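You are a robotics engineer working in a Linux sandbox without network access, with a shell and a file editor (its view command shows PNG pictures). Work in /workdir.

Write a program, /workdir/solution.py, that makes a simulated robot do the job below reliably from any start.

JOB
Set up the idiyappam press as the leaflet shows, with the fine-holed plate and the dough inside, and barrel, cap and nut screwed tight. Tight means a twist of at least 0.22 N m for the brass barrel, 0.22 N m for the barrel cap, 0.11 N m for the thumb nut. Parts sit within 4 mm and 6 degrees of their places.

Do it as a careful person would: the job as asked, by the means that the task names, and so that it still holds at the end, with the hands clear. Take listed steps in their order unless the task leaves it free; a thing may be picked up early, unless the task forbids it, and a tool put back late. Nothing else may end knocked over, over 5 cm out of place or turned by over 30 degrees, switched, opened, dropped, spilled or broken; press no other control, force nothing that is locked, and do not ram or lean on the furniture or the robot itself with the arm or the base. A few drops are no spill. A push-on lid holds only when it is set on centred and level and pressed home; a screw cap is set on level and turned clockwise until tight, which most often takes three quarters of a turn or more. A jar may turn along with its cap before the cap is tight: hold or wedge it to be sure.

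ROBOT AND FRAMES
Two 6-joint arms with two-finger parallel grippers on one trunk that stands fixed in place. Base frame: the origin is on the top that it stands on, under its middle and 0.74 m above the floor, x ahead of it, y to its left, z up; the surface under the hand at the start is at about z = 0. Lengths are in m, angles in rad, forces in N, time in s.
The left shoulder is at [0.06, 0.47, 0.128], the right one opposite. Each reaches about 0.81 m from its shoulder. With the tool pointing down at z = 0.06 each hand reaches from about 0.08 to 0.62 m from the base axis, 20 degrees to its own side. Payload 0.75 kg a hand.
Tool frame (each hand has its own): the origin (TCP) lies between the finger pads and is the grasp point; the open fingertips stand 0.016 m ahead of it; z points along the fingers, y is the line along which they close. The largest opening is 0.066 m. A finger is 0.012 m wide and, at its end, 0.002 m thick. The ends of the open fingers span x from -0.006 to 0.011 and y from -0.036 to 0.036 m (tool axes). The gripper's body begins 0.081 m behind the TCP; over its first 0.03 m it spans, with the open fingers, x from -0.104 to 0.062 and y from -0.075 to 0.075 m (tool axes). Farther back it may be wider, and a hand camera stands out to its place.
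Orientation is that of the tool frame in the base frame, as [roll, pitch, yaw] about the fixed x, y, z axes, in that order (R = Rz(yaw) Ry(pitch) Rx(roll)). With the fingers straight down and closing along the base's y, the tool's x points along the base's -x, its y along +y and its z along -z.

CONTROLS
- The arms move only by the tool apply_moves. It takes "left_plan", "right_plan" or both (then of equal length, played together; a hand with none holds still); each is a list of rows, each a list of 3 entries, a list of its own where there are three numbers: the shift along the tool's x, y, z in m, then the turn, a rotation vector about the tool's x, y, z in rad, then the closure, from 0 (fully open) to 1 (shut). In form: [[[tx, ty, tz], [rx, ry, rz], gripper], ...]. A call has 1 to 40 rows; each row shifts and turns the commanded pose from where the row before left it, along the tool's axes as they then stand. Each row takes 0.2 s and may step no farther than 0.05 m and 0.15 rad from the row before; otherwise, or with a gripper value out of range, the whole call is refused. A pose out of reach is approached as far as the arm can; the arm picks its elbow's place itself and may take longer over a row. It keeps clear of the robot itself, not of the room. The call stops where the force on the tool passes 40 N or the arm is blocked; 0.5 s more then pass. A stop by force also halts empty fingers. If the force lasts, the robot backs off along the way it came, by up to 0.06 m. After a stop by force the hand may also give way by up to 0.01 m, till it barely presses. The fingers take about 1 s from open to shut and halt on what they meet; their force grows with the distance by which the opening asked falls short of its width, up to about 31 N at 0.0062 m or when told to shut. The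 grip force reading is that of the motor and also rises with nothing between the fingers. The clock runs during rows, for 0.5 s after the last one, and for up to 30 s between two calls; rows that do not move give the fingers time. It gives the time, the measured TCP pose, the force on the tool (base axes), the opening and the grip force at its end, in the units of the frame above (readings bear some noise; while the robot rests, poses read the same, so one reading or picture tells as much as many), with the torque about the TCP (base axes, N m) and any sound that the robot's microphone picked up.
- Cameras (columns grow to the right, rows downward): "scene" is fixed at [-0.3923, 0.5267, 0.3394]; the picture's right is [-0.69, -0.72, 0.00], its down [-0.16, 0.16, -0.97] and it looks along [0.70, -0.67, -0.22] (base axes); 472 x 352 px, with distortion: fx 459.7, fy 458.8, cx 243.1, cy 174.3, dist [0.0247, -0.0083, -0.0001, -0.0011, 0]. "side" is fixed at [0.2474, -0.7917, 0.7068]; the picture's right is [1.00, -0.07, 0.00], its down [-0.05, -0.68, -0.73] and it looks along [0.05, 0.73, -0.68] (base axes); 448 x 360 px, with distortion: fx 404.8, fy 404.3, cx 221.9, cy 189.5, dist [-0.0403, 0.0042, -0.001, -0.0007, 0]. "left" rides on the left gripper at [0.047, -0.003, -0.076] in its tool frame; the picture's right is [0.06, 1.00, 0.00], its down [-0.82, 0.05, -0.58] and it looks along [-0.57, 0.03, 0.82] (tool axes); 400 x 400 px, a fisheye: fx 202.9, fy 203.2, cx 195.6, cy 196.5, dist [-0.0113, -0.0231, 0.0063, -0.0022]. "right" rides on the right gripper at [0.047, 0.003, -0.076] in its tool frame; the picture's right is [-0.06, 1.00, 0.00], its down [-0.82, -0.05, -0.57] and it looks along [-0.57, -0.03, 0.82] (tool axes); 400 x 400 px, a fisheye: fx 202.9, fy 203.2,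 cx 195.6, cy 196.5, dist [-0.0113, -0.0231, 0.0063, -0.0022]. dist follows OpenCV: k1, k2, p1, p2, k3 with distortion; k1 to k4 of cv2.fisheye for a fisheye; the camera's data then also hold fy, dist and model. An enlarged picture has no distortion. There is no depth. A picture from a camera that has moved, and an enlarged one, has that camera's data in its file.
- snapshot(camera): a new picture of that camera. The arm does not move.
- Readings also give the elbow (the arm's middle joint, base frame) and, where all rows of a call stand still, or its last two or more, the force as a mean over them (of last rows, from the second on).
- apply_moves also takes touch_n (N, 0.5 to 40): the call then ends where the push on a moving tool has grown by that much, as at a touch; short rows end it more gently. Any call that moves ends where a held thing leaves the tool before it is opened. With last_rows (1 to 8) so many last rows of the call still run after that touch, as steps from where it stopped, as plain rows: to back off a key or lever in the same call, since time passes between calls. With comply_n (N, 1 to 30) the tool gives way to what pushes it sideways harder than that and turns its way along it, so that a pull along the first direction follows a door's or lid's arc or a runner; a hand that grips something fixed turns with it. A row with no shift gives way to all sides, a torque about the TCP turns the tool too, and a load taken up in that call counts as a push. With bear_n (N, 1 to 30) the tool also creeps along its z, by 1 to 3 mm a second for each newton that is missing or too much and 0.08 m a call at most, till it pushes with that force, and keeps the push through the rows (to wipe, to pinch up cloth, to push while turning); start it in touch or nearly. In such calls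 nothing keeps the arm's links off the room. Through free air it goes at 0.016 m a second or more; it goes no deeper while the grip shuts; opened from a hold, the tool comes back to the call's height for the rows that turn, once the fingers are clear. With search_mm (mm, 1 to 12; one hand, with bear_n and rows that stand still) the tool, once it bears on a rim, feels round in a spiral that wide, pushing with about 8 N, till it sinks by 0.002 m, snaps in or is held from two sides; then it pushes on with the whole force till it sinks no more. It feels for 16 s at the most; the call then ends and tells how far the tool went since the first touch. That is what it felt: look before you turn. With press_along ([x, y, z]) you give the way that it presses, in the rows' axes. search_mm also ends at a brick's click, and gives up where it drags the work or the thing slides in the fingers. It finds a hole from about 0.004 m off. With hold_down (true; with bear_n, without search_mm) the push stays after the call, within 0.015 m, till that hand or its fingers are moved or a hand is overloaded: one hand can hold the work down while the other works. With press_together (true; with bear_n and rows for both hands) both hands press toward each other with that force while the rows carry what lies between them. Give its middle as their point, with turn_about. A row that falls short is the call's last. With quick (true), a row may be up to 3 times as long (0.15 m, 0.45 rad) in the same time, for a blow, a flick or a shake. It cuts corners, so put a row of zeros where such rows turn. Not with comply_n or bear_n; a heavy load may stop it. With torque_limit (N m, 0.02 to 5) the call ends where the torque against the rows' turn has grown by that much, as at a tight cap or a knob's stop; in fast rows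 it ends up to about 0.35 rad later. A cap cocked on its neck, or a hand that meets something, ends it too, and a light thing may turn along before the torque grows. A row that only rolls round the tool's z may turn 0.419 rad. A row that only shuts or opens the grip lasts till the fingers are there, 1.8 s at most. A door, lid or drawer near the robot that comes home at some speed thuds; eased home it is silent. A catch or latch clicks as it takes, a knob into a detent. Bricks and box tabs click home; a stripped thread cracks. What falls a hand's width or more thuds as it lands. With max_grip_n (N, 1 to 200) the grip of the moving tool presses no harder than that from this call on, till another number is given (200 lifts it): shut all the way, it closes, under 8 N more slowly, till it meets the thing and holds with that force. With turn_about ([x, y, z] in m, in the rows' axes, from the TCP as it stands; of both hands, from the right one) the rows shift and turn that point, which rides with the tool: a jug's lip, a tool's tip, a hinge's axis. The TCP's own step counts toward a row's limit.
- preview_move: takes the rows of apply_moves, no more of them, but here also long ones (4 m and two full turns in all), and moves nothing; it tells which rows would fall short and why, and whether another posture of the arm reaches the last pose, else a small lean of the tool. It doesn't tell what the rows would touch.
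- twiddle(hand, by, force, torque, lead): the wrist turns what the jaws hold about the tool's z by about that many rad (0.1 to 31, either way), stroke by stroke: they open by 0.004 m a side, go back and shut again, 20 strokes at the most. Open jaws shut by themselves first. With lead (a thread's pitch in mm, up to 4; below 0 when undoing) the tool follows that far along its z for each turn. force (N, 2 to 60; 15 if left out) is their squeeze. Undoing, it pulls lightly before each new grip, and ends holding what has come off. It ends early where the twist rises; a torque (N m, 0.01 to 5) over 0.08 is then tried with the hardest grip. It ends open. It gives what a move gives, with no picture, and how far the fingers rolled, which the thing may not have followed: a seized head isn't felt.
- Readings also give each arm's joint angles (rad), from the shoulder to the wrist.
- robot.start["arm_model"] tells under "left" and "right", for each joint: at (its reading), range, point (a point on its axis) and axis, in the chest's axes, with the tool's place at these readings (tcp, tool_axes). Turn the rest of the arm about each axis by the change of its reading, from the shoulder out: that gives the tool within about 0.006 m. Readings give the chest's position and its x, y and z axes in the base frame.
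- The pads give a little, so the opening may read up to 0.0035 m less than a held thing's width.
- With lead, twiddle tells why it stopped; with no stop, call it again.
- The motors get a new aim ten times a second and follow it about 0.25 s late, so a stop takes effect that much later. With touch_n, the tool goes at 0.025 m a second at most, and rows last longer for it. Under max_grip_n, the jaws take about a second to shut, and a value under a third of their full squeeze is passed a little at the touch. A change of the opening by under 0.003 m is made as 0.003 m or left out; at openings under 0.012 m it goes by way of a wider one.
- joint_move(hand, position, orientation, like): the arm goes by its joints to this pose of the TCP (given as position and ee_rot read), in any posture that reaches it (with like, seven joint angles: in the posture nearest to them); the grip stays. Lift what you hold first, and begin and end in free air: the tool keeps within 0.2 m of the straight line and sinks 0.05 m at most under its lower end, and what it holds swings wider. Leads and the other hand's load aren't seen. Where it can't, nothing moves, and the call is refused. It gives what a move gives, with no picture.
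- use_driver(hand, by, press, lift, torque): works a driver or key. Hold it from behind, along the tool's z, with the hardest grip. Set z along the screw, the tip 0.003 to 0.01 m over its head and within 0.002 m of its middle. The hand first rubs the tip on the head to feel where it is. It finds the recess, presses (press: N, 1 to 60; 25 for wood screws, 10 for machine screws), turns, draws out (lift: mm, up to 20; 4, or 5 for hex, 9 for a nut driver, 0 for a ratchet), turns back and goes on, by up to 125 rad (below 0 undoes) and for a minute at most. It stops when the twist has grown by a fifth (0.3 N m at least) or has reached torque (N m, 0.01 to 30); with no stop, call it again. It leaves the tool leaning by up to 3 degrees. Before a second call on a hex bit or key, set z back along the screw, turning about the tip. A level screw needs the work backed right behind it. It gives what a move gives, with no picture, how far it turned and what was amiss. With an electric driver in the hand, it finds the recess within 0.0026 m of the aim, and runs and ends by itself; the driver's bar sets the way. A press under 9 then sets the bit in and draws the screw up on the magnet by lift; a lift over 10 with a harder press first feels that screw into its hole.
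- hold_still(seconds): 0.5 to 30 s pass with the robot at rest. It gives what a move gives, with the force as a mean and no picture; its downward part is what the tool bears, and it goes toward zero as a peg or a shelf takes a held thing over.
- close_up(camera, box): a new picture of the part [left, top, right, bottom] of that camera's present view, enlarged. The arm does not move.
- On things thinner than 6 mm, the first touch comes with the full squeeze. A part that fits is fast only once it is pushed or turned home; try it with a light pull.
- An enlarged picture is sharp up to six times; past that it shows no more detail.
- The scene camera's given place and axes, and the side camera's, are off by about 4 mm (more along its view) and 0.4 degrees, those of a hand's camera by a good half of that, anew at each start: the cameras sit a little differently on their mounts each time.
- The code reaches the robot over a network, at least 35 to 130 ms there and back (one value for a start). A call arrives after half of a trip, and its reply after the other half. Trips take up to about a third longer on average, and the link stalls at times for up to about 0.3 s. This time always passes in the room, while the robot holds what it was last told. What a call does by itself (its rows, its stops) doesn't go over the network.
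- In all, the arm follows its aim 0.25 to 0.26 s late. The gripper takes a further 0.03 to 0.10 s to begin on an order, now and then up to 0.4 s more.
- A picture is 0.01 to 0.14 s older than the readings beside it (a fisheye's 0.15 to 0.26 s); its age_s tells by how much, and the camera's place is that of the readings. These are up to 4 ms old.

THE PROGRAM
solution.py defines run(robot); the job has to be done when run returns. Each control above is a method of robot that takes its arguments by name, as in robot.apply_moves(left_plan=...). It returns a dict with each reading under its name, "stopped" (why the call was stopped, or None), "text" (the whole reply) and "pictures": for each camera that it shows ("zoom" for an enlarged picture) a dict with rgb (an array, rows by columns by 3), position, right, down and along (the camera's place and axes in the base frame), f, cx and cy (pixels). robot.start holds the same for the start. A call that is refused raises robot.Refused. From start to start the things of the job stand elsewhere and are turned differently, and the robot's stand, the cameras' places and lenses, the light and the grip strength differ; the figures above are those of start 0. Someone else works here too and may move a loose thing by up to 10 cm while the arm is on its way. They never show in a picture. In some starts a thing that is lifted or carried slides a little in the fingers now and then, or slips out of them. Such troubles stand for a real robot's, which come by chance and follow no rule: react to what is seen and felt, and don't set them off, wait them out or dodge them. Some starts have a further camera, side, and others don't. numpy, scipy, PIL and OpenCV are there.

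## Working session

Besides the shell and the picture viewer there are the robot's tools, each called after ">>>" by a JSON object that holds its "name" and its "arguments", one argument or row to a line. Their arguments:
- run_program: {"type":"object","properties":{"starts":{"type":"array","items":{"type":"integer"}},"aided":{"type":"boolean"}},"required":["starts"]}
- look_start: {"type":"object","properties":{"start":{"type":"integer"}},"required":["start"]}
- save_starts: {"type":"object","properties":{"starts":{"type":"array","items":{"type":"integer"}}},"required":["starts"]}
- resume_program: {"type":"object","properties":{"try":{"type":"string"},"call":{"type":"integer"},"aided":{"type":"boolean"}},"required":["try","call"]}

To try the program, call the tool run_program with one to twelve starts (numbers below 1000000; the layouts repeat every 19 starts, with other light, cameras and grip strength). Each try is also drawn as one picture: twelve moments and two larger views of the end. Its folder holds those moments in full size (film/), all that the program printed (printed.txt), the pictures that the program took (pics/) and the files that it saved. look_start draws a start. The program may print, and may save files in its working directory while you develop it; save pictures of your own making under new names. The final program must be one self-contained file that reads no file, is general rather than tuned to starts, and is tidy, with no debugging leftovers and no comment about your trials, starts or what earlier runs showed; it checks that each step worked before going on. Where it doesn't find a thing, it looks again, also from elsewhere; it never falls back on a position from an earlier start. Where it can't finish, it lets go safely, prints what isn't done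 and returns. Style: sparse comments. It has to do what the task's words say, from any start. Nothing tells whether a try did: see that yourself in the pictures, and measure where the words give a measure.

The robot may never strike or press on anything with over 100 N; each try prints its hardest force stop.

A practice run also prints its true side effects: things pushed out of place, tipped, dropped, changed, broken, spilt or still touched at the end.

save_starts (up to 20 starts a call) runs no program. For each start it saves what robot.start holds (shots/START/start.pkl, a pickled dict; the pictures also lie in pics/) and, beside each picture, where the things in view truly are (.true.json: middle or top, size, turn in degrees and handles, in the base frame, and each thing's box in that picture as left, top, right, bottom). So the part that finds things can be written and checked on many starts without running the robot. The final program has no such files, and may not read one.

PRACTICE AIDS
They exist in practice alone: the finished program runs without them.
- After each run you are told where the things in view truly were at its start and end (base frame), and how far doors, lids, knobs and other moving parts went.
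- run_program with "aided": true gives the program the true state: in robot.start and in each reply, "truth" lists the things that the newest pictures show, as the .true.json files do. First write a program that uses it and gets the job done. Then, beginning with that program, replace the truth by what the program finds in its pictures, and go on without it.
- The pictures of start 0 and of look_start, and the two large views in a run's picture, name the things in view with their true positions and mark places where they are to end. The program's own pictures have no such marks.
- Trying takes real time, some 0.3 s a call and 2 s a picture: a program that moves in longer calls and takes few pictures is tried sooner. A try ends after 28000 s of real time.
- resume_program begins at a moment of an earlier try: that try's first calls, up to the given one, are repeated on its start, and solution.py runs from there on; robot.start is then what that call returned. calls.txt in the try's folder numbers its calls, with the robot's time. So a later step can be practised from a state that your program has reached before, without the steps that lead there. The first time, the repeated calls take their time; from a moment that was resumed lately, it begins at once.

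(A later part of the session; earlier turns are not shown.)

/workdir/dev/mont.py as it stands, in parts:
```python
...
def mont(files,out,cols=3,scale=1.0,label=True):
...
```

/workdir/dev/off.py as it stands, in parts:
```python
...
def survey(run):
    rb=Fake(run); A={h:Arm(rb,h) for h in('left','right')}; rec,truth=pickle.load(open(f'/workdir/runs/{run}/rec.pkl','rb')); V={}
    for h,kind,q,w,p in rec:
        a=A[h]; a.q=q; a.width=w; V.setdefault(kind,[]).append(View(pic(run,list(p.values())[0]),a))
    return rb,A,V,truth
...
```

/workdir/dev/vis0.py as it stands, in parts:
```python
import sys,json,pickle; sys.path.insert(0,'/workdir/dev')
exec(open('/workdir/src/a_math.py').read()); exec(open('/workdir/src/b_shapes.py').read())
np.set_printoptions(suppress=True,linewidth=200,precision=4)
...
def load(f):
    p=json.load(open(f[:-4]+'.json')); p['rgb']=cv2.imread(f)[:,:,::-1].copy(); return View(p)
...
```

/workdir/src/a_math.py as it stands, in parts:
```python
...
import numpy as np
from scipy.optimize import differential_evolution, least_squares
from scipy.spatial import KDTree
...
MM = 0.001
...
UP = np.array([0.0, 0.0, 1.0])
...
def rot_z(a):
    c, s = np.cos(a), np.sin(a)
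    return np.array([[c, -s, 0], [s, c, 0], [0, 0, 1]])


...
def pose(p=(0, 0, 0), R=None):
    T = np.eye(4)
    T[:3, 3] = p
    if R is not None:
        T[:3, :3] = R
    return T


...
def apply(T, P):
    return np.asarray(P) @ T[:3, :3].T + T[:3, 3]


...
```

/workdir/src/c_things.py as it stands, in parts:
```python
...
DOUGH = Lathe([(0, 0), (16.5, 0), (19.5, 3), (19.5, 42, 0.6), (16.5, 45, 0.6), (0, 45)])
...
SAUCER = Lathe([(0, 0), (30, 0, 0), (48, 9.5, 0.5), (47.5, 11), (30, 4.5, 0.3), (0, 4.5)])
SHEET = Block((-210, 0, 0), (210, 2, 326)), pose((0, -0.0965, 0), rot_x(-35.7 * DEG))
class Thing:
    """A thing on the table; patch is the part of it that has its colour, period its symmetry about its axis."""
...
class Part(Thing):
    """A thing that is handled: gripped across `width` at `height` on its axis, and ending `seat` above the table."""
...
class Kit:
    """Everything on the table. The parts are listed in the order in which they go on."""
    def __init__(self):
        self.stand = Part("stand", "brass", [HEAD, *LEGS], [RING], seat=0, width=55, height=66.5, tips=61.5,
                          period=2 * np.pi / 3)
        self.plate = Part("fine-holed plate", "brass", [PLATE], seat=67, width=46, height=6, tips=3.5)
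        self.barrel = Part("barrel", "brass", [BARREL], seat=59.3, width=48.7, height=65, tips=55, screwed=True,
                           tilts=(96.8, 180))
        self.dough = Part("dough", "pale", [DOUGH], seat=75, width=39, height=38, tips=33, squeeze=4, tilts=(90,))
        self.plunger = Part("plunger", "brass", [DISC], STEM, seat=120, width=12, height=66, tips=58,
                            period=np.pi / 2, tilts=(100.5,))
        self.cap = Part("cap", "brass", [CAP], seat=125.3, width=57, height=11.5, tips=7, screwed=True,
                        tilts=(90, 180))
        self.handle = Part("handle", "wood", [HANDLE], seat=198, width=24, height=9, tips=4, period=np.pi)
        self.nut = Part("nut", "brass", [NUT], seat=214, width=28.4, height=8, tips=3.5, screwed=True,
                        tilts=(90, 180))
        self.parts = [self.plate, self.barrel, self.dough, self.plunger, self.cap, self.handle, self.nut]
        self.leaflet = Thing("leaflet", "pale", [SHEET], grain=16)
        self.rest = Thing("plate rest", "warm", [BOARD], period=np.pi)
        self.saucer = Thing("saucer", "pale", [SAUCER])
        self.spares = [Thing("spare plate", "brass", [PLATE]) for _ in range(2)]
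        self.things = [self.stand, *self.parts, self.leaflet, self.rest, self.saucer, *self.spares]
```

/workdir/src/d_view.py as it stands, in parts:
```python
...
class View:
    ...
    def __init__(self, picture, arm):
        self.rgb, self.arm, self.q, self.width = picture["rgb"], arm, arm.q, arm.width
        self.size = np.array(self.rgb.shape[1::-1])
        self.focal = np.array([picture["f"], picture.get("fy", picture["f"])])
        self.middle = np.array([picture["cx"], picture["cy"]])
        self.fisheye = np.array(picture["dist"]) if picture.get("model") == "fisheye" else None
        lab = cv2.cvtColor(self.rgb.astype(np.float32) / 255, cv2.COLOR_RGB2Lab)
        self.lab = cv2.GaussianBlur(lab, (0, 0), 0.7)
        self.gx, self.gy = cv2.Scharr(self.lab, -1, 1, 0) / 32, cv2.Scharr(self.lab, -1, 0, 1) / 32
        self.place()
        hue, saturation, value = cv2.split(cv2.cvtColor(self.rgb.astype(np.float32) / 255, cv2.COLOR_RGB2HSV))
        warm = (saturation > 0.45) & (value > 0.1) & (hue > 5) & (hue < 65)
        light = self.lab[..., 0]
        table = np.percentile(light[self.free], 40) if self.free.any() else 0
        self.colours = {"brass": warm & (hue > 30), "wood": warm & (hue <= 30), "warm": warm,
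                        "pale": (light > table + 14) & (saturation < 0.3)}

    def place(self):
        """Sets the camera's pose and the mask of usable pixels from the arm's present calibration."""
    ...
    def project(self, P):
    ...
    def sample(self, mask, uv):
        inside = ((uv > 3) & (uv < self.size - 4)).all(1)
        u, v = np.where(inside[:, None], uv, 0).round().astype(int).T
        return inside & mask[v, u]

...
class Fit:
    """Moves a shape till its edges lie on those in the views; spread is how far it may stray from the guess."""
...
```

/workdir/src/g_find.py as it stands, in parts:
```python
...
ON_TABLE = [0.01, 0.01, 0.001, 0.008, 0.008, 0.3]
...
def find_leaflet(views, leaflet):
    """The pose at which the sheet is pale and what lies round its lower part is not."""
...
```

```bash
cd /workdir && cat src/g_find.py dev/off.py dev/t17.py dev/o_log.py dev/o_survey.py dev/build.py
```

```text
# ---------------------------------------------------------------- finding things

ON_TABLE = [0.01, 0.01, 0.001, 0.008, 0.008, 0.3]
ROUGHLY = [0.02, 0.02, 0.02, 0.1, 0.1, 0.3]
WIDE = (12, 8, 5, 3, 1.5, 1, 0.8)


def overlap(view, thing, T):
    """How well the thing at T covers its colour in the view (None if out of sight), and a better T."""
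    pieces = [view.project(apply(T, P)) for P in thing.patch.pieces]
    uv, middle = np.concatenate(pieces), apply(T, thing.patch.middle)
    if view.sample(view.free, uv).mean() < 0.55:
        return None, T
    pad = int(0.012 * view.focal[0] / norm(middle - view.eye)) + 1
    low, high = np.clip(uv.min(0) - pad, 0, None).astype(int), np.clip(uv.max(0) + pad, 0, view.size).astype(int)
    window = np.s_[low[1]:high[1], low[0]:high[0]]
    free = view.free[window]
    drawn = np.zeros(free.shape, np.uint8)
    for piece in pieces:
        cv2.fillConvexPoly(drawn, cv2.convexHull(np.clip((piece - low) * 8, -3e4, 3e4).astype(np.int32)), 1, shift=3)
    seen = view.colours[thing.colour][window] & free & (cv2.dilate(drawn, np.ones((2 * pad + 1,) * 2)) > 0)
    drawn = (drawn > 0) & free
    if not seen.any() or not drawn.any():
        return 0.0, T
    step = (np.argwhere(seen).mean(0) - np.argwhere(drawn).mean(0))[::-1]
    shift = view.at_height(view.project(middle[None]) + step, middle[2])[0] - middle
    return (seen & drawn).sum() / (seen | drawn).sum(), shifted(T, shift)


def match(views, thing, T):
    scores = [s for s in (overlap(view, thing, T)[0] for view in views) if s is not None]
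    return sum(scores) / (len(scores) + 0.2)


def turned(thing, T, angle):
    middle = pose(thing.centre(T))
    return middle @ spin(angle) @ inverse(middle) @ T


def is_round(thing, T):
    return not thing.period and abs(T[2, 2]) > 0.99


def align(view, thing, T):
    """T shifted and turned on the table to cover the thing's colour."""
    for angle in (0.2, 0.1, 0.05):
        options = [T] if is_round(thing, T) else [turned(thing, T, a) for a in (0, -angle, angle)]
        T = max((overlap(view, thing, S) for S in options), key=lambda result: result[0] or 0)[1]
    return T


def blobs(view, colour):
    """Middles and areas of the patches of a colour; thin ones are left out of the pale."""
    mask = (view.colours[colour] & view.free).astype(np.uint8)
    kernel = np.ones((1 + 2 * int(view.focal[0] / 100),) * 2, np.uint8)
    mask = cv2.morphologyEx(mask, cv2.MORPH_OPEN if colour == "pale" else cv2.MORPH_CLOSE, kernel)
    _, _, stats, middles = cv2.connectedComponentsWithStats(mask)
    return [(uv, area) for uv, area in zip(middles[1:], stats[1:, 4]) if area > 25]


def guesses(view, thing, allowed):
    for (uv, area), rest in itertools.product(blobs(view, thing.colour), thing.rests):
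        middle = apply(rest, thing.patch.middle)
        spot = view.at_height(uv, middle[2])[0]
        extent = np.sqrt(area) * norm(spot - view.eye) / view.focal[0]
        if allowed(spot) and 0.35 < extent / thing.patch.radius < 3:
            period = thing.period if thing.period and rest[2, 2] > 0.99 else 2 * np.pi
            angles = [0] if is_round(thing, rest) else np.arange(0, period - 0.01, 0.45)
            options = [pose(spot) @ spin(a) @ pose(-middle) @ rest for a in angles]
            scored = sorted(((overlap(view, thing, T)[0] or 0, i) for i, T in enumerate(options)), reverse=True)
            yield from (align(view, thing, options[i]) for score, i in scored[:2] if score > 0.25)


def alike(thing, A, B):
    turn = abs(wrap(heading(A[:, 0]) - heading(B[:, 0]), thing.period or 2 * np.pi))
    return norm(A[:3, 3] - B[:3, 3]) < 0.008 and A[:3, 2] @ B[:3, 2] > 0.95 and (turn < 0.3 or is_round(thing, A))


def candidates(views, thing, allowed, hiders=(), spread=ON_TABLE):
    """The likeliest poses of the thing, best first, each with a score of colour and edges."""
    scored = [(match(views, thing, T), T) for view in views for T in guesses(view, thing, allowed)]
    distinct = []
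    for score, T in sorted(scored, key=lambda item: -item[0]):
        if score > 0.25 and len(distinct) < 5 and not any(alike(thing, T, S) for S in distinct):
            distinct.append(T)
    found = []
    for T in distinct:
        near = sorted(views, key=lambda view: -(overlap(view, thing, T)[0] or 0))[:4]
        blurs = WIDE[4 - min(int(near[0].focal[0] / 100), 4):]
        fit = Fit(near, thing.shape, T, spread, hiders, blurs)
        found.append(((match(views, thing, fit.T) + fit.quality) / 2, fit.T))
    return sorted(found, key=lambda item: -item[0])


def find_leaflet(views, leaflet):
    """The pose at which the sheet is pale and what lies round its lower part is not."""
    face = [(x, 0, z) for x in np.linspace(-0.2, 0.2, 9) for z in (0.008, 0.03, 0.08, 0.14, 0.2)]
    sides = [(x, 0, z) for x in (-0.25, -0.22, 0.22, 0.25) for z in (0.01, 0.04, 0.07, 0.1)]
    front = [(x, y, 0) for x in np.linspace(-0.2, 0.2, 9) for y in (-0.105, -0.125)]
    points = np.r_[apply(SHEET[1], face + sides), front]
    sign = np.r_[np.ones(len(face)), np.full(len(sides) + len(front), -1.2)]

    def place(x):
        return pose((x[0], x[1], 0), rot_z(x[2]))

    def cost(x):
        P, seen, pale = apply(place(x), points), 0.3, 0
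        for view in views:
            uv = view.project(P)
            free = view.sample(view.free, uv)
            seen, pale = seen + free, pale + free * (view.sample(view.colours["pale"], uv) - 0.5)
        return -(pale / seen) @ sign / len(sign)

    best = differential_evolution(cost, [(0.35, 0.85), (-0.45, 0.45), (-2.0, -1.15)], seed=0, polish=False, tol=0.02)
    if best.fun < -0.2:
        leaflet.T = Fit(views, leaflet.shape, place(best.x), ON_TABLE, blurs=(3, 2, 1)).T


def hole_count(view, T):
    """How many separate holes show in the face of a plate at T."""
    x, y = np.mgrid[-0.02:0.02:160j, -0.02:0.02:160j]
    top = 8 * MM if T[:3, 2] @ (view.eye - T[:3, 3]) > 0 else 0
    uv = view.project(apply(T, np.c_[x.ravel(), y.ravel(), np.full(x.size, top)]))
    face = cv2.remap(view.lab[..., 0], uv.reshape(160, 160, 2).astype(np.float32), None, cv2.INTER_LINEAR)
    ground = cv2.morphologyEx(face, cv2.MORPH_CLOSE, np.ones((15, 15)))
    dark = (face < 0.86 * ground) & (np.hypot(x, y) < 0.02)
    areas = cv2.connectedComponentsWithStats(dark.astype(np.uint8))[2][1:, 4]
    return int(((areas > 6) & (areas < 150)).sum())


def calibrate_mount(arm):
    """Finds where the camera sits on the hand from the open fingertips."""
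    tips = Shape(*(Wire((FINGERTIP + [0, arm.width / 2 / MM, 0]) * [1, side, 1]) for side in (-1, 1)))
    view = arm.close_up(apply(arm.tool, tips.points), 0.006)
    view.free[:] = True
    spread = [0.003] * 3 + [0.002] * 3
    fits = [Fit([view], tips, arm.tool @ pose((x, y, 0)), spread, blurs=WIDE)
            for x, y in itertools.product((-0.003, 0, 0.003), repeat=2)]
    best = max(fits, key=lambda fit: fit.quality)
    if best.quality > 0.6:
        arm.mount = inverse(best.T) @ view.T
    return best.quality > 0.6


def calibrate_joints(arms, sights, stand):
    """Fits the arms' joint offsets to sights (view, fit) of the stand; gives its pose and each sight's miss."""
    mounts = {arm: arm.mount for arm in arms}
    spread = np.tile([0.02, 0.006, 0.006, 0.045, 0.02, 0.05] + [0.0003] * 3 + [0.003] * 3, len(arms))
    floor = np.diag([0.0003 ** 2] * 3 + [0.002 ** 2] * 3)
    weights = [np.linalg.inv(np.linalg.cholesky(4 * np.linalg.inv(fit.information + np.eye(6)) + floor))
               for _, fit in sights]
    seen = [inverse(view.T) @ fit.T for view, fit in sights]

    def settle(x):
        for arm, y in zip(arms, x[3:].reshape(-1, 12)):
            arm.offsets, arm.mount = y[:6], nudge(mounts[arm], y[6:])
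        T = pose((x[0], x[1], 0), rot_z(x[2]))
        return T, [gap(view.arm.tool_at(view.q) @ view.arm.mount @ S, T) for (view, _), S in zip(sights, seen)]

    def residuals(x):
        return np.concatenate([W @ miss for W, miss in zip(weights, settle(x)[1])] + [x[3:] / spread])

    start = np.r_[stand[:2, 3], heading(stand[:, 0]), np.concatenate([np.r_[a.offsets, np.zeros(6)] for a in arms])]
    T, misses = settle(least_squares(residuals, start, loss="soft_l1", x_scale=0.01).x)
    for arm in arms:
        arm.note(arm.reply)
    return T, norm(np.array(misses)[:, :3], axis=1)
import sys,glob,pickle,json,time; sys.path.insert(0,'/workdir/dev')
for _f in sorted(glob.glob('/workdir/src/*.py')): exec(compile(open(_f).read(),_f,'exec'))
from mont import mont
np.set_printoptions(suppress=True,linewidth=200,precision=2)
SURVEYS=['010_start19']+sorted(f.split('/')[-1] for f in glob.glob('/workdir/runs/011_*'))
def pic(run,p): return dict(p,rgb=cv2.imread(f'/workdir/runs/{run}/pics/'+p['file'])[:,:,::-1].copy())
class Fake:
    def __init__(s,run):
        s.log=pickle.load(open(f'/workdir/runs/{run}/log.pkl','rb')); s.start=dict(s.log[0][2]); s.start['pictures']={c:pic(run,p) for c,p in s.start['pictures'].items()}
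def survey(run):
    rb=Fake(run); A={h:Arm(rb,h) for h in('left','right')}; rec,truth=pickle.load(open(f'/workdir/runs/{run}/rec.pkl','rb')); V={}
    for h,kind,q,w,p in rec:
        a=A[h]; a.q=q; a.width=w; V.setdefault(kind,[]).append(View(pic(run,list(p.values())[0]),a))
    return rb,A,V,truth
def true_pose(t):
    T=pose(t['centre'],rot_z(t['yaw']*DEG)@rot_y((t.get('tilt') or 0)*DEG)); return T@pose((0,0,-t['size'][2]/2))
def draw(v,items,k=2,mask=True):
    im=v.rgb[:,:,::-1].copy()
    if mask:
        e=cv2.morphologyEx(v.free.astype(np.uint8),cv2.MORPH_GRADIENT,np.ones((2,2),np.uint8))>0; im[e]=(0,200,0)
    im=cv2.resize(im,None,fx=k,fy=k,interpolation=cv2.INTER_CUBIC)
    for shape,T in items:
        X=v.visible_edges(shape,T,[])[0]
        for u in v.project(apply(T,X)):
            u=np.round((u+0.5)*k-0.5).astype(int); im[u[1],u[0]]=(255,0,255); im[u[1],u[0]+1]=(255,255,0)
    return im
exec(open('/workdir/dev/off.py').read())
cal=pickle.load(open('/workdir/dev/cal011.pkl','rb')); ims=[]
NM=dict(stand='press stand',rest='plate rest',barrel='brass barrel',cap='barrel cap',plunger='brass plunger',nut='thumb nut',handle='cross handle',dough='dough roll')
for run in SURVEYS[int(sys.argv[1])::2]:
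    rb,A,V,truth=survey(run); K=Kit(); t0=time.time()
    for h,a in A.items(): a.offsets,a.mount,M0=cal[run,h]
    vs=V['survey']
    for v in vs: v.place()
    find_leaflet(vs,K.leaflet); out=run[4:]+' '
    if 'leaflet' in truth: out+='leaflet %s '%(None if K.leaflet.T is None else (gap(K.leaflet.T,true_pose(truth['leaflet']))[[0,1,5]]*[1e3,1e3,57]).round())
    def allowed(p):
        l=apply(inverse(K.leaflet.T),p)
        return p[0]>-0.08 and abs(p[1])<0.62 and l[1]<0.1 and not(abs(l[0])<0.23 and l[1]>-0.1) and all(norm(p[:2]-t.centre()[:2])>0.02 for t in K.things if t.T is not None) and (K.rest.T is None or (np.abs(apply(inverse(K.rest.T),p)[:2])>[0.125,0.04]).any())
    for k,n in NM.items():
        th=getattr(K,k); c=candidates(vs,th,allowed,[(t.shape,t.T) for t in K.things if t.T is not None])
        if not c: out+=f'\n   {k} NONE'; continue
        th.T=c[0][1]; W=true_pose(truth[n]); e=norm(th.centre()-th.centre(W))*1e3; ang=np.arccos(np.clip(th.T[:3,2]@W[:3,2],-1,1))/DEG
        other=[s for s,T in c if norm(th.centre(T)-th.centre())>0.02]
        out+=f'| {k} {c[0][0]:.2f}/{(other+[0])[0]:.2f} {e:.0f}mm'+(f' ANG{ang:.0f}' if ang>5 else '')+(' YAW%.0f'%y if th.period and abs(y:=wrap(heading(th.T[:,0])-heading(W[:,0]),th.period)/DEG)>4 and k!='plunger' else '')
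    print(out,round(time.time()-t0),'s')
import pickle, os, time
np.set_printoptions(suppress=True,linewidth=200,precision=2)
class Log:
    def __init__(s,robot): s.r=robot; s.log=[]; s.start=robot.start; s.Refused=robot.Refused; s.truth={}; s._add('start',{},robot.start)
    def _add(s,n,k,r):
        d={a:b for a,b in r.items() if a!='pictures'}; d['pictures']={}
        for t in r.get('truth') or []: s.truth[t['name']]=t
        for c,p in r.get('pictures',{}).items():
            f=sorted((x for x in os.listdir('pics') if x.endswith('_'+c+'.png')),key=lambda x:int(x.split('_')[0]))
            d['pictures'][c]=dict({a:b for a,b in p.items() if a!='rgb'},file=f[-1] if f else None); p['file']=f[-1] if f else None
        s.log.append((n,k,d))
    def __getattr__(s,n):
        def f(**k):
            try: r=getattr(s.r,n)(**k)
            except s.Refused as e: print('REFUSED',n,e); raise
            s._add(n,k,r); return r
        return f
    def save(s): pickle.dump(s.log,open('log.pkl','wb'))
def run(robot):
    robot=Log(robot); rec=[]
    try: go(robot,rec)
    finally: robot.save(); pickle.dump((rec,robot.truth),open('rec.pkl','wb'))
def go(robot,rec):
    A=[Arm(robot,'left'),Arm(robot,'right')]
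    def travel(a,T):
        q=a.reach(T); a.follow(Room(a,A[1-A.index(a)],[],0.62).route(q),rest=2)

    def keep(a,kind): rec.append((a.side,kind,a.q,a.width,robot.log[-1][2]['pictures']))
    park=lambda a:pose((0.3,-0.5*a.sign,0.25),DOWN)
    for a in A: travel(a,park(a))
    tr=robot.truth['press stand']; c=np.r_[tr['centre'][:2],0.03]
    for a in A:
        for w in (0.066,0.02):
            a.open_to(w,rest=2)
            a.close_up(apply(a.tool,np.array([[x,y*(w/2+0.004),z] for x,z in((0.01,0.016),(-0.012,-0.01),(0.014,-0.01)) for y in(-1,1)])),0.008); keep(a,'fingers')
        a.open_to(0.066)
        for x,y in((0.36,0.36),(0.31,0.13),(0.17,0.2)):
            travel(a,pose((x,-y*a.sign,0.25),DOWN)); a.snapshot(); keep(a,'survey')
        pool=[]; az=heading(c-a.shoulder)
        for tilt,turn,roll,d in itertools.product((0.0,0.35,0.7),(-1.2,-0.6,0,0.6,1.2),around(8),(0.17,0.22)):
            T=backed(pose(c,rot_z(az+turn)@rot_y(np.pi-tilt)@rot_z(roll))@pose((-0.045,0,0)),d); q=a.reach(T)
            if q is not None and T[2,3]>0.16 and apply(T,BODY_CORNERS)[:,0].max()<0.47 and Room(a,A[1-A.index(a)],[],0.62).gap(q,0.066)>0.03 if q is not None and False else (q is not None and T[2,3]>0.16 and T[0,3]<0.4 and T[0,3]>0.12): pool.append(q)
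        pool=np.array(pool); W=np.array([2,2,2,1.5,1.5,0.5]); sel=[pool[np.argmin(norm((pool-a.q)*W,axis=1))]]
        while len(sel)<8: sel.append(pool[np.argmax(np.min([norm((pool-s)*W,axis=1) for s in sel],0))])
        for q in sorted(sel,key=lambda q:q[5]):
            try: travel(a,a.tool_at(q))
            except Trouble as e: print(e); continue
            a.close_up(c+np.r_[circle(0.08,0.05)*0.08-0.03*UP,[0.04*UP]],0.02); keep(a,'stand')
        travel(a,park(a))
import sys,glob
s=''.join(open(f).read() for f in sorted(glob.glob('/workdir/src/*.py')))
for f in sys.argv[1:]: s+='\n\n'+open(f).read()
open('/workdir/solution.py','w').write(s); compile(s,'solution.py','exec'); print(len(s.split('\n')),'lines')
```

View /workdir/start0/pics/000_side.png

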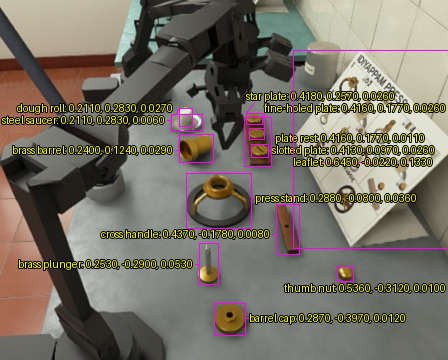

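```bash
cd /workdir && ls runs/011_start26 runs/011_start26/pics | head -80; cat shots/0/pics/000_side.true.json 2>/dev/null | head -c 5000; ls shots/0 shots/0/pics; cat dev/mont.py
```

```text
runs/011_start26:
calls.txt
film
film.png
log.pkl
pics
printed.txt
rec.pkl
solution.py

runs/011_start26/pics:
000_left.json
000_left.png
000_right.json
000_right.png
000_scene.json
000_scene.png
000_side.json
000_side.png
007_zoom.json
007_zoom.png
010_zoom.json
010_zoom.png
013_left.json
013_left.png
016_left.json
016_left.png
018_left.json
018_left.png
021_zoom.json
021_zoom.png
023_zoom.json
023_zoom.png
025_zoom.json
025_zoom.png
028_zoom.json
028_zoom.png
031_zoom.json
031_zoom.png
033_zoom.json
033_zoom.png
035_zoom.json
035_zoom.png
038_zoom.json
038_zoom.png
042_zoom.json
042_zoom.png
044_zoom.json
044_zoom.png
048_right.json
048_right.png
050_right.json
050_right.png
052_right.json
052_right.png
055_zoom.json
055_zoom.png
057_zoom.json
057_zoom.png
060_zoom.json
060_zoom.png
062_zoom.json
062_zoom.png
065_zoom.json
065_zoom.png
067_zoom.json
067_zoom.png
070_zoom.json
070_zoom.png
072_zoom.json
072_zoom.png
{"time_s": 0.0, "things": [{"name": "press stand", "centre": [0.288, -0.08, 0.036], "size": [0.16, 0.16, 0.072], "yaw": -119.0, "tilt": 0, "foot_top_z": [0.0, 0.072], "box": [186, 173, 251, 228]}, {"name": "fine-holed plate", "centre": [0.416, 0.177, 0.026], "size": [0.046, 0.046, 0.008], "yaw": -92.0, "tilt": 0, "foot_top_z": [0.022, 0.03], "box": [249, 128, 264, 139]}, {"name": "dough roll", "centre": [0.211, 0.283, 0.027], "size": [0.039, 0.039, 0.045], "yaw": -58.0, "tilt": 0, "foot_top_z": [0.004, 0.049], "box": [179, 108, 192, 126]}, {"name": "brass plunger", "centre": [0.253, -0.29, 0.053], "size": [0.041, 0.041, 0.105], "yaw": 158.0, "tilt": 0, "foot_top_z":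 [0.0, 0.105], "box": [199, 243, 218, 284]}, {"name": "cross handle", "centre": [0.437, -0.178, 0.008], "size": [0.14, 0.024, 0.016], "yaw": -89.0, "tilt": 0, "foot_top_z": [0.0, 0.016], "box": [276, 204, 299, 254]}, {"name": "brass barrel", "centre": [0.24, 0.124, 0.029], "size": [0.063, 0.063, 0.08], "yaw": 37.0, "tilt": 97, "foot_top_z": [-0.007, 0.065], "box": [179, 134, 213, 162]}, {"name": "barrel cap", "centre": [0.287, -0.397, 0.012], "size": [0.057, 0.057, 0.024], "yaw": 59.0, "tilt": 0, "foot_top_z": [0.0, 0.024], "box": [214, 303, 245, 335]}, {"name": "thumb nut", "centre": [0.536, -0.312, 0.01], "size": [0.028, 0.028, 0.019], "yaw": -102.0, "tilt": 0, "foot_top_z": [0.0, 0.019], "box": [337, 266, 353, 281]}, {"name": "slotted plate", "centre": [0.413, 0.097, 0.026], "size": [0.046, 0.046, 0.008], "yaw": -62.0, "tilt": 0, "foot_top_z": [0.022, 0.03], "box": [251, 144, 268, 157]}, {"name": "plate rest", "centre": [0.416, 0.177, 0.011], "size": [0.235, 0.06, 0.022], "yaw": -92.0, "tilt": 0, "foot_top_z": [0.0, 0.022], "box": [244, 117, 271, 166]}, {"name": "star plate", "centre": [0.418, 0.257, 0.026], "size": [0.046, 0.046, 0.008], "yaw": -92.0, "tilt": 0, "foot_top_z": [0.022, 0.03], "box": [246, 113, 262, 124]}, {"name": "leaflet", "centre": [0.645, -0.022, 0.133], "size": [0.42, 0.193, 0.265], "yaw": -84.0, "tilt": 0, "foot_top_z": [0.0, 0.265], "box": [293, 50, 457, 248]}, {"name": "steel saucer", "centre": [0.211, 0.283, 0.006], "size": [0.096, 0.094, 0.011], "yaw": -58.0, "tilt": 0, "foot_top_z": [0.0, 0.011], "box": [171, 114, 202, 131]}]}shots/0:
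pics
start.pkl

shots/0/pics:
000_left.json
000_left.png
000_left.true.json
000_right.json
000_right.png
000_right.true.json
000_scene.json
000_scene.png
000_scene.true.json
000_side.json
000_side.png
000_side.true.json
import sys,cv2,numpy as np
def mont(files,out,cols=3,scale=1.0,label=True):
    ims=[]
    for f in files:
        im=cv2.imread(f) if isinstance(f,str) else f
        im=cv2.resize(im,None,fx=scale,fy=scale,interpolation=cv2.INTER_CUBIC if scale>1 else cv2.INTER_AREA)
        if label and isinstance(f,str): cv2.putText(im,f.split('/')[-1][:-4],(2,12),0,0.45,(0,255,0),1)
        ims.append(im)
    h=max(i.shape[0] for i in ims); w=max(i.shape[1] for i in ims)
    rows=(len(ims)+cols-1)//cols
    M=np.zeros((rows*h,cols*w,3),np.uint8)
    for k,i in enumerate(ims): M[k//cols*h:k//cols*h+i.shape[0],k%cols*w:k%cols*w+i.shape[1]]=i
    cv2.imwrite(out,M)
if __name__=='__main__':
    mont(sys.argv[4:],sys.argv[1],int(sys.argv[2]),float(sys.argv[3]))
```

```bash
cd /workdir && cat > dev/t18.py <<'E'
exec(open('/workdir/dev/off.py').read())
cal=pickle.load(open('/workdir/dev/cal011.pkl','rb')); ims=[]
for run in sys.argv[1:]:
    rb,A,V,truth=survey(run); K=Kit()
    for h,a in A.items(): a.offsets,a.mount,M0=cal[run,h]
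    vs=V['survey']
    for v in vs: v.place()
    for v in vs:
        im=v.rgb[:,:,::-1].copy(); ims.append(im)
    for v in vs:
        im=v.rgb[:,:,::-1].copy(); im[v.colours['pale']&v.free]=(255,0,255); ims.append(im)
mont(ims,'/tmp/m.png',6,0.7)
E
python3 dev/t18.py 011_start26 011_start30
```

```text
(no output)
```

View /tmp/m.png

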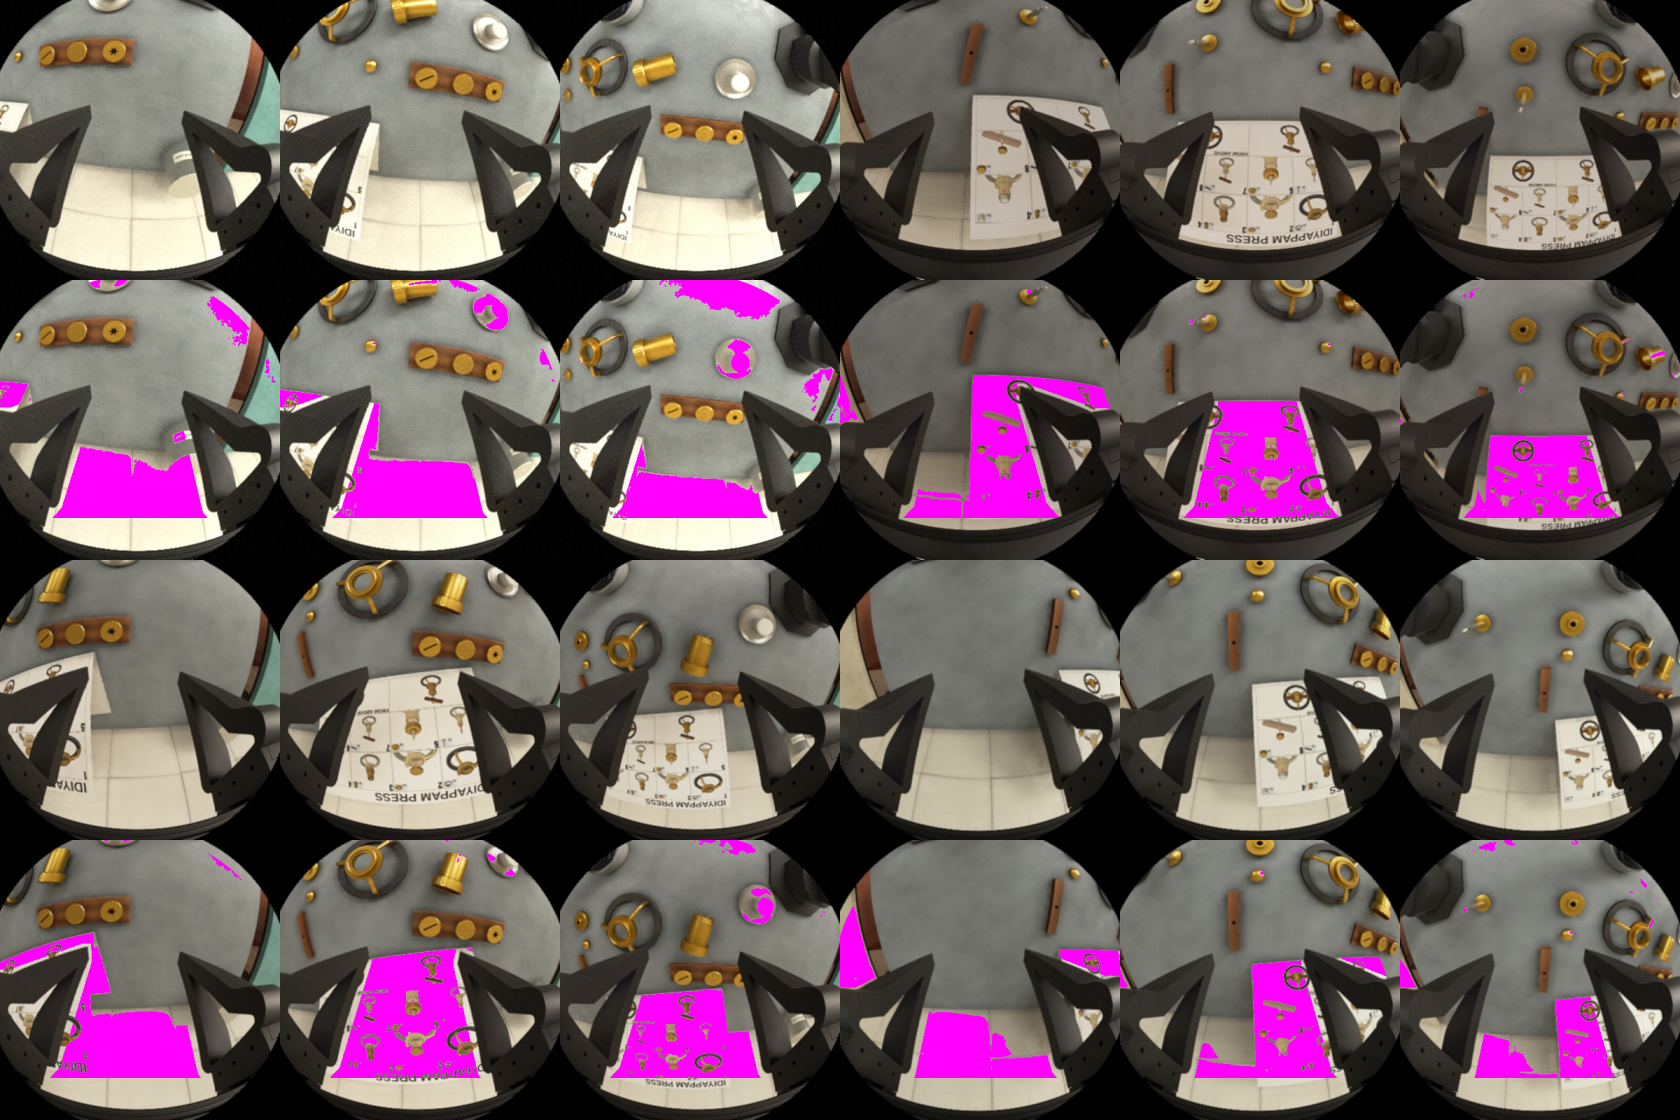

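```bash
cd /workdir && python3 - <<'E'
import re
s=open('src/g_find.py').read()
a=s.index('def find_leaflet'); b=s.index('def hole_count')
s=s[:a]+'''def find_leaflet(views, leaflet):
    """The pose at which the sheet is pale and what lies round its lower part is not, or None."""
    face = [(x, 0, z) for x in np.linspace(-0.195, 0.195, 7) for z in (0.015, 0.06, 0.14)]
    sides = [(x, 0, z) for x in (-0.235, 0.235) for z in (0.01, 0.03, 0.06, 0.09)]
    front = [(x, -0.115, 0) for x in np.linspace(-0.2, 0.2, 7)]
    points = np.r_[apply(SHEET[1], face + sides), front]
    sign = np.r_[np.ones(len(face)), np.full(len(sides) + len(front), -1.4)]
    places = [pose((x, y, 0), rot_z(a)) for x in np.arange(0.36, 0.85, 0.018) for y in np.arange(-0.45, 0.45, 0.025)
              for a in np.arange(-2.0, -1.1, 0.08)]
    P, seen, pale = np.concatenate([apply(T, points) for T in places]), 0.3, 0
    for view in views:
        uv = view.project(P)
        free = view.sample(view.free, uv)
        seen, pale = seen + free, pale + free * (view.sample(view.colours["pale"], uv) - 0.5)
    scores = (pale / seen).reshape(len(places), -1) @ sign / len(sign)
    if scores.max() > 0.2:
        return Fit(views, leaflet.shape, places[scores.argmax()], ON_TABLE, blurs=(5, 3, 2, 1)).T
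    return None


'''+s[b:]
open('src/g_find.py','w').write(s)
s=open('src/a_math.py').read().replace('differential_evolution, ','')
open('src/a_math.py','w').write(s)
s=open('src/d_view.py').read()
s=s.replace('''        self.colours = {"brass": warm & (hue > 30), "wood": warm & (hue <= 30), "warm": warm,
                        "pale": (light > table + 14) & (saturation < 0.3)}''','''        nearby = cv2.medianBlur(light.astype(np.uint8), min(int(self.focal[0] / 4) * 2 + 1, 255))
        self.colours = {"brass": warm & (hue > 30), "wood": warm & (hue <= 30), "warm": warm,
                        "pale": (light > table + 14) & (saturation < 0.3),
                        "bright": (light > nearby + 7) & (saturation < 0.3)}''')
open('src/d_view.py','w').write(s)
s=open('src/g_find.py').read()
s=s.replace('cv2.MORPH_OPEN if colour == "pale" else','cv2.MORPH_OPEN if colour == "bright" else').replace("left out of the pale","left out of the bright")
open('src/g_find.py','w').write(s)
s=open('src/c_things.py').read()
s=s.replace('Part("dough", "pale"','Part("dough", "bright"').replace('Thing("saucer", "pale", [SAUCER])','Thing("saucer", "bright", [SAUCER])\n        self.dish = Thing("dough on its saucer", "bright", [SAUCER, (DOUGH, pose(4.5 * MM * UP))])')
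open('src/c_things.py','w').write(s)
s=open('dev/t17.py').read()
s=s.replace("find_leaflet(vs,K.leaflet);","K.leaflet.T=find_leaflet(vs,K.leaflet);").replace("dough='dough roll'","dish='steel saucer'")
open('dev/t17.py','w').write(s)
E
(python3 dev/t17.py 0 > /tmp/a0 2>&1 & python3 dev/t17.py 1 > /tmp/a1 2>&1; wait); cat /tmp/a0 /tmp/a1
```

```text
start19 leaflet [-1. -5. -1.] | stand 0.72/0.32 1mm| rest 0.72/0.31 2mm| barrel 0.73/0.00 1mm| cap 0.79/0.45 3mm| plunger 0.70/0.31 2mm| nut 0.70/0.00 2mm| handle 0.77/0.00 3mm| dish 0.38/0.37 287mm 6 s
start22 leaflet [ 2. -4.  0.] | stand 0.71/0.28 2mm| rest 0.77/0.33 6mm| barrel 0.73/0.43 4mm| cap 0.73/0.36 6mm| plunger 0.69/0.47 1mm| nut 0.77/0.00 1mm| handle 0.71/0.00 3mm| dish 0.56/0.38 5mm 6 s
start24 leaflet [5. 2. 0.] | stand 0.72/0.00 7mm| rest 0.78/0.34 5mm| barrel 0.69/0.54 6mm| cap 0.74/0.31 7mm| plunger 0.67/0.39 7mm| nut 0.76/0.00 8mm| handle 0.75/0.00 6mm| dish 0.59/0.38 6mm 6 s
start29 leaflet [-0. -0.  1.] | stand 0.72/0.29 1mm| rest 0.76/0.29 3mm| barrel 0.71/0.48 2mm| cap 0.78/0.30 2mm| plunger 0.64/0.56 2mm| nut 0.79/0.00 4mm| handle 0.77/0.00 3mm| dish 0.58/0.39 2mm 5 s
start34 leaflet [-3.  1. -0.] | stand 0.69/0.00 3mm| rest 0.76/0.25 6mm| barrel 0.71/0.50 4mm| cap 0.75/0.42 2mm| plunger 0.67/0.32 3mm| nut 0.68/0.40 1mm| handle 0.71/0.00 4mm| dish 0.54/0.35 4mm 5 s
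start20 leaflet [ 0. -1. -1.] | stand 0.68/0.00 3mm| rest 0.72/0.33 4mm| barrel 0.62/0.38 2mm| cap 0.74/0.44 5mm| plunger 0.57/0.36 1mm| nut 0.67/0.00 5mm| handle 0.69/0.00 7mm| dish 0.60/0.42 5mm 7 s
start23 leaflet [-3.  0. -0.] | stand 0.72/0.28 5mm| rest 0.75/0.00 8mm| barrel 0.66/0.39 5mm| cap 0.78/0.39 2mm| plunger 0.70/0.38 3mm| nut 0.72/0.00 2mm| handle 0.69/0.00 2mm| dish 0.68/0.35 9mm 5 s
start26 leaflet [ 1. -4. -0.] | stand 0.71/0.33 2mm| rest 0.75/0.29 6mm| barrel 0.65/0.60 3mm| cap 0.76/0.41 1mm| plunger 0.69/0.19 2mm| nut 0.74/0.00 4mm| handle 0.74/0.00 4mm| dish 0.62/0.36 5mm 6 s
start30 leaflet [-0.  1.  0.] | stand 0.71/0.00 1mm| rest 0.76/0.33 5mm| barrel 0.70/0.00 2mm| cap 0.78/0.48 2mm| plunger 0.63/0.46 1mm| nut 0.77/0.41 2mm| handle 0.74/0.32 3mm| dish 0.59/0.36 3mm 6 s
start37 leaflet [-1.  0. -1.] | stand 0.72/0.29 1mm| rest 0.73/0.30 5mm| barrel 0.66/0.00 4mm| cap 0.76/0.00 2mm| plunger 0.65/0.34 2mm| nut 0.76/0.00 1mm| handle 0.72/0.00 3mm| dish 0.60/0.34 6mm 5 s
```

```bash
cd /workdir && sed -i "s/v.colours\['pale'\]/v.colours['bright']/" dev/t18.py && python3 dev/t18.py 010_start19 011_start34
```

```text
(no output)
```

View /tmp/m.png

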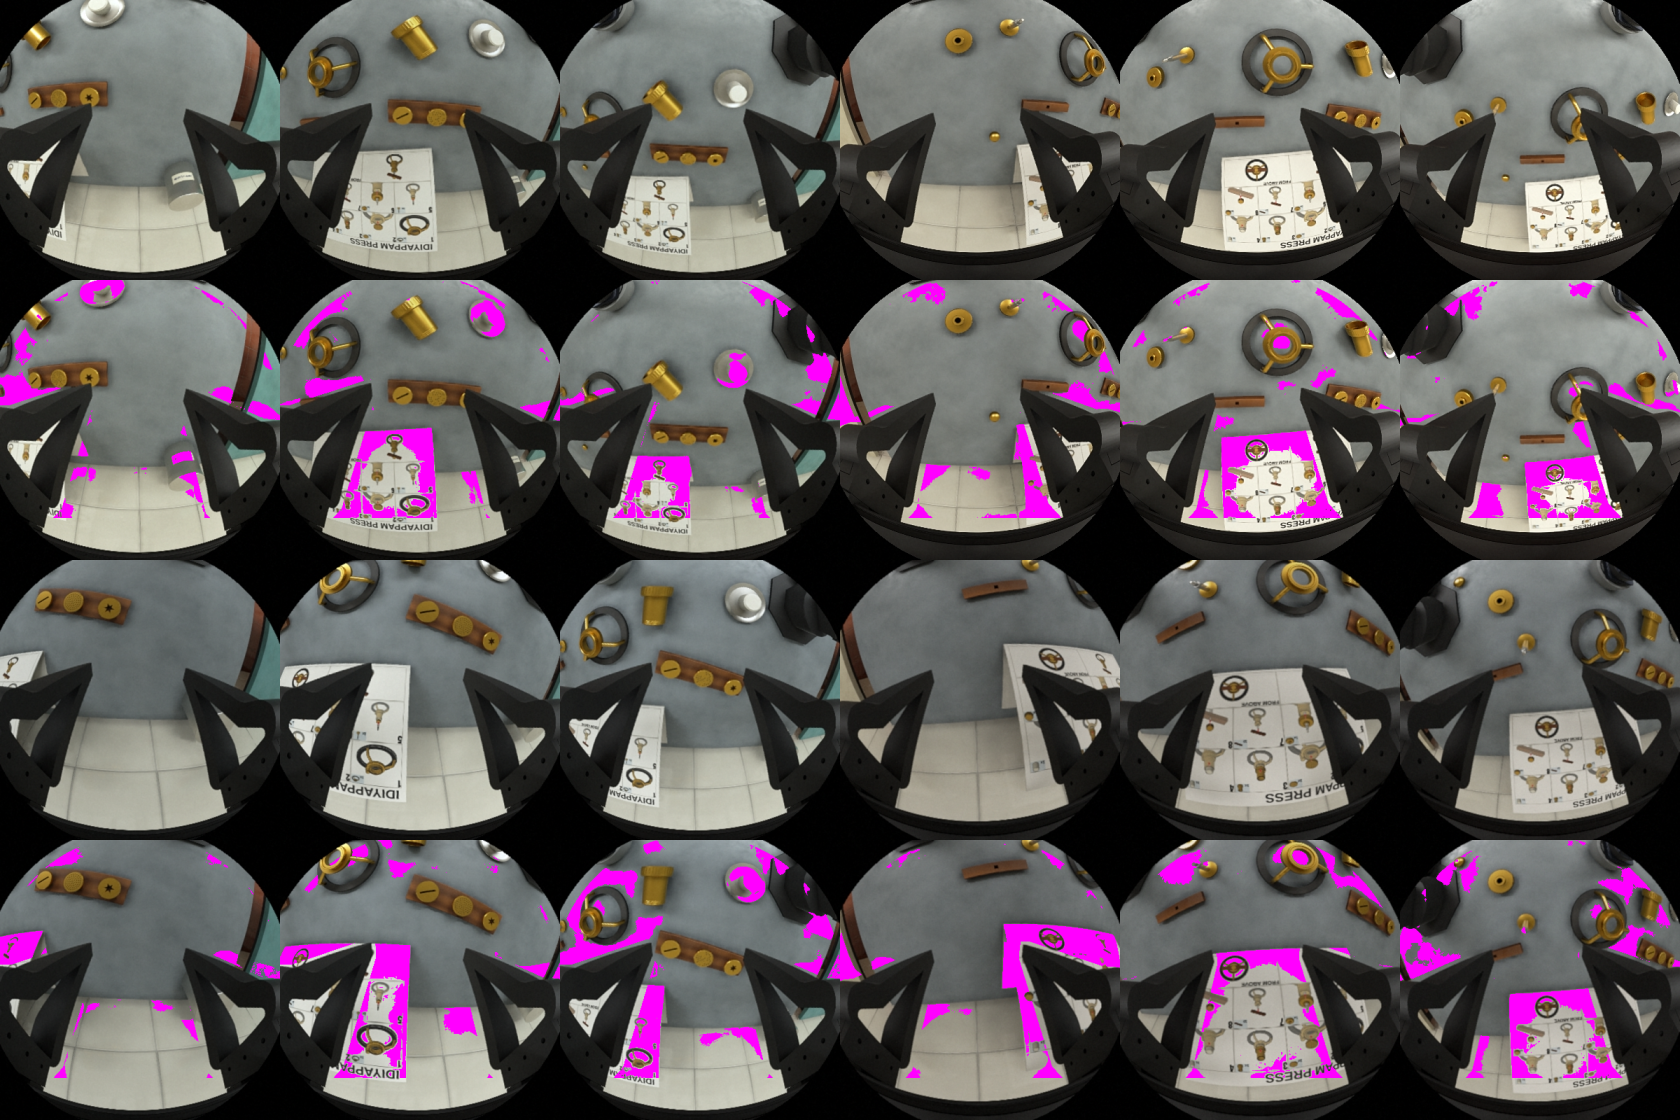

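```bash
cd /workdir && sed -i 's/"bright": (light > nearby + 7) \& (saturation < 0.3)/"bright": (light > np.maximum(nearby + 4, table + 9)) \& (saturation < 0.3)/' src/d_view.py && grep -n bright src/d_view.py && (python3 dev/t17.py 0 > /tmp/a0 2>&1 & python3 dev/t17.py 1 > /tmp/a1 2>&1; wait); cat /tmp/a0 /tmp/a1 | sed 's/leaflet.*| dish/dish/'
```

```text
34:                        "bright": (light > np.maximum(nearby + 4, table + 9)) & (saturation < 0.3)}
start19 dish 0.58/0.37 3mm 5 s
start22 dish 0.54/0.44 5mm 6 s
start24 dish 0.59/0.40 6mm 6 s
start29 dish 0.59/0.25 2mm 5 s
start34 dish 0.57/0.28 4mm 5 s
start20 dish 0.60/0.39 5mm 6 s
start23 dish 0.65/0.32 9mm 5 s
start26 dish 0.63/0.40 5mm 5 s
start30 dish 0.57/0.36 3mm 5 s
start37 dish 0.56/0.35 6mm 5 s
```

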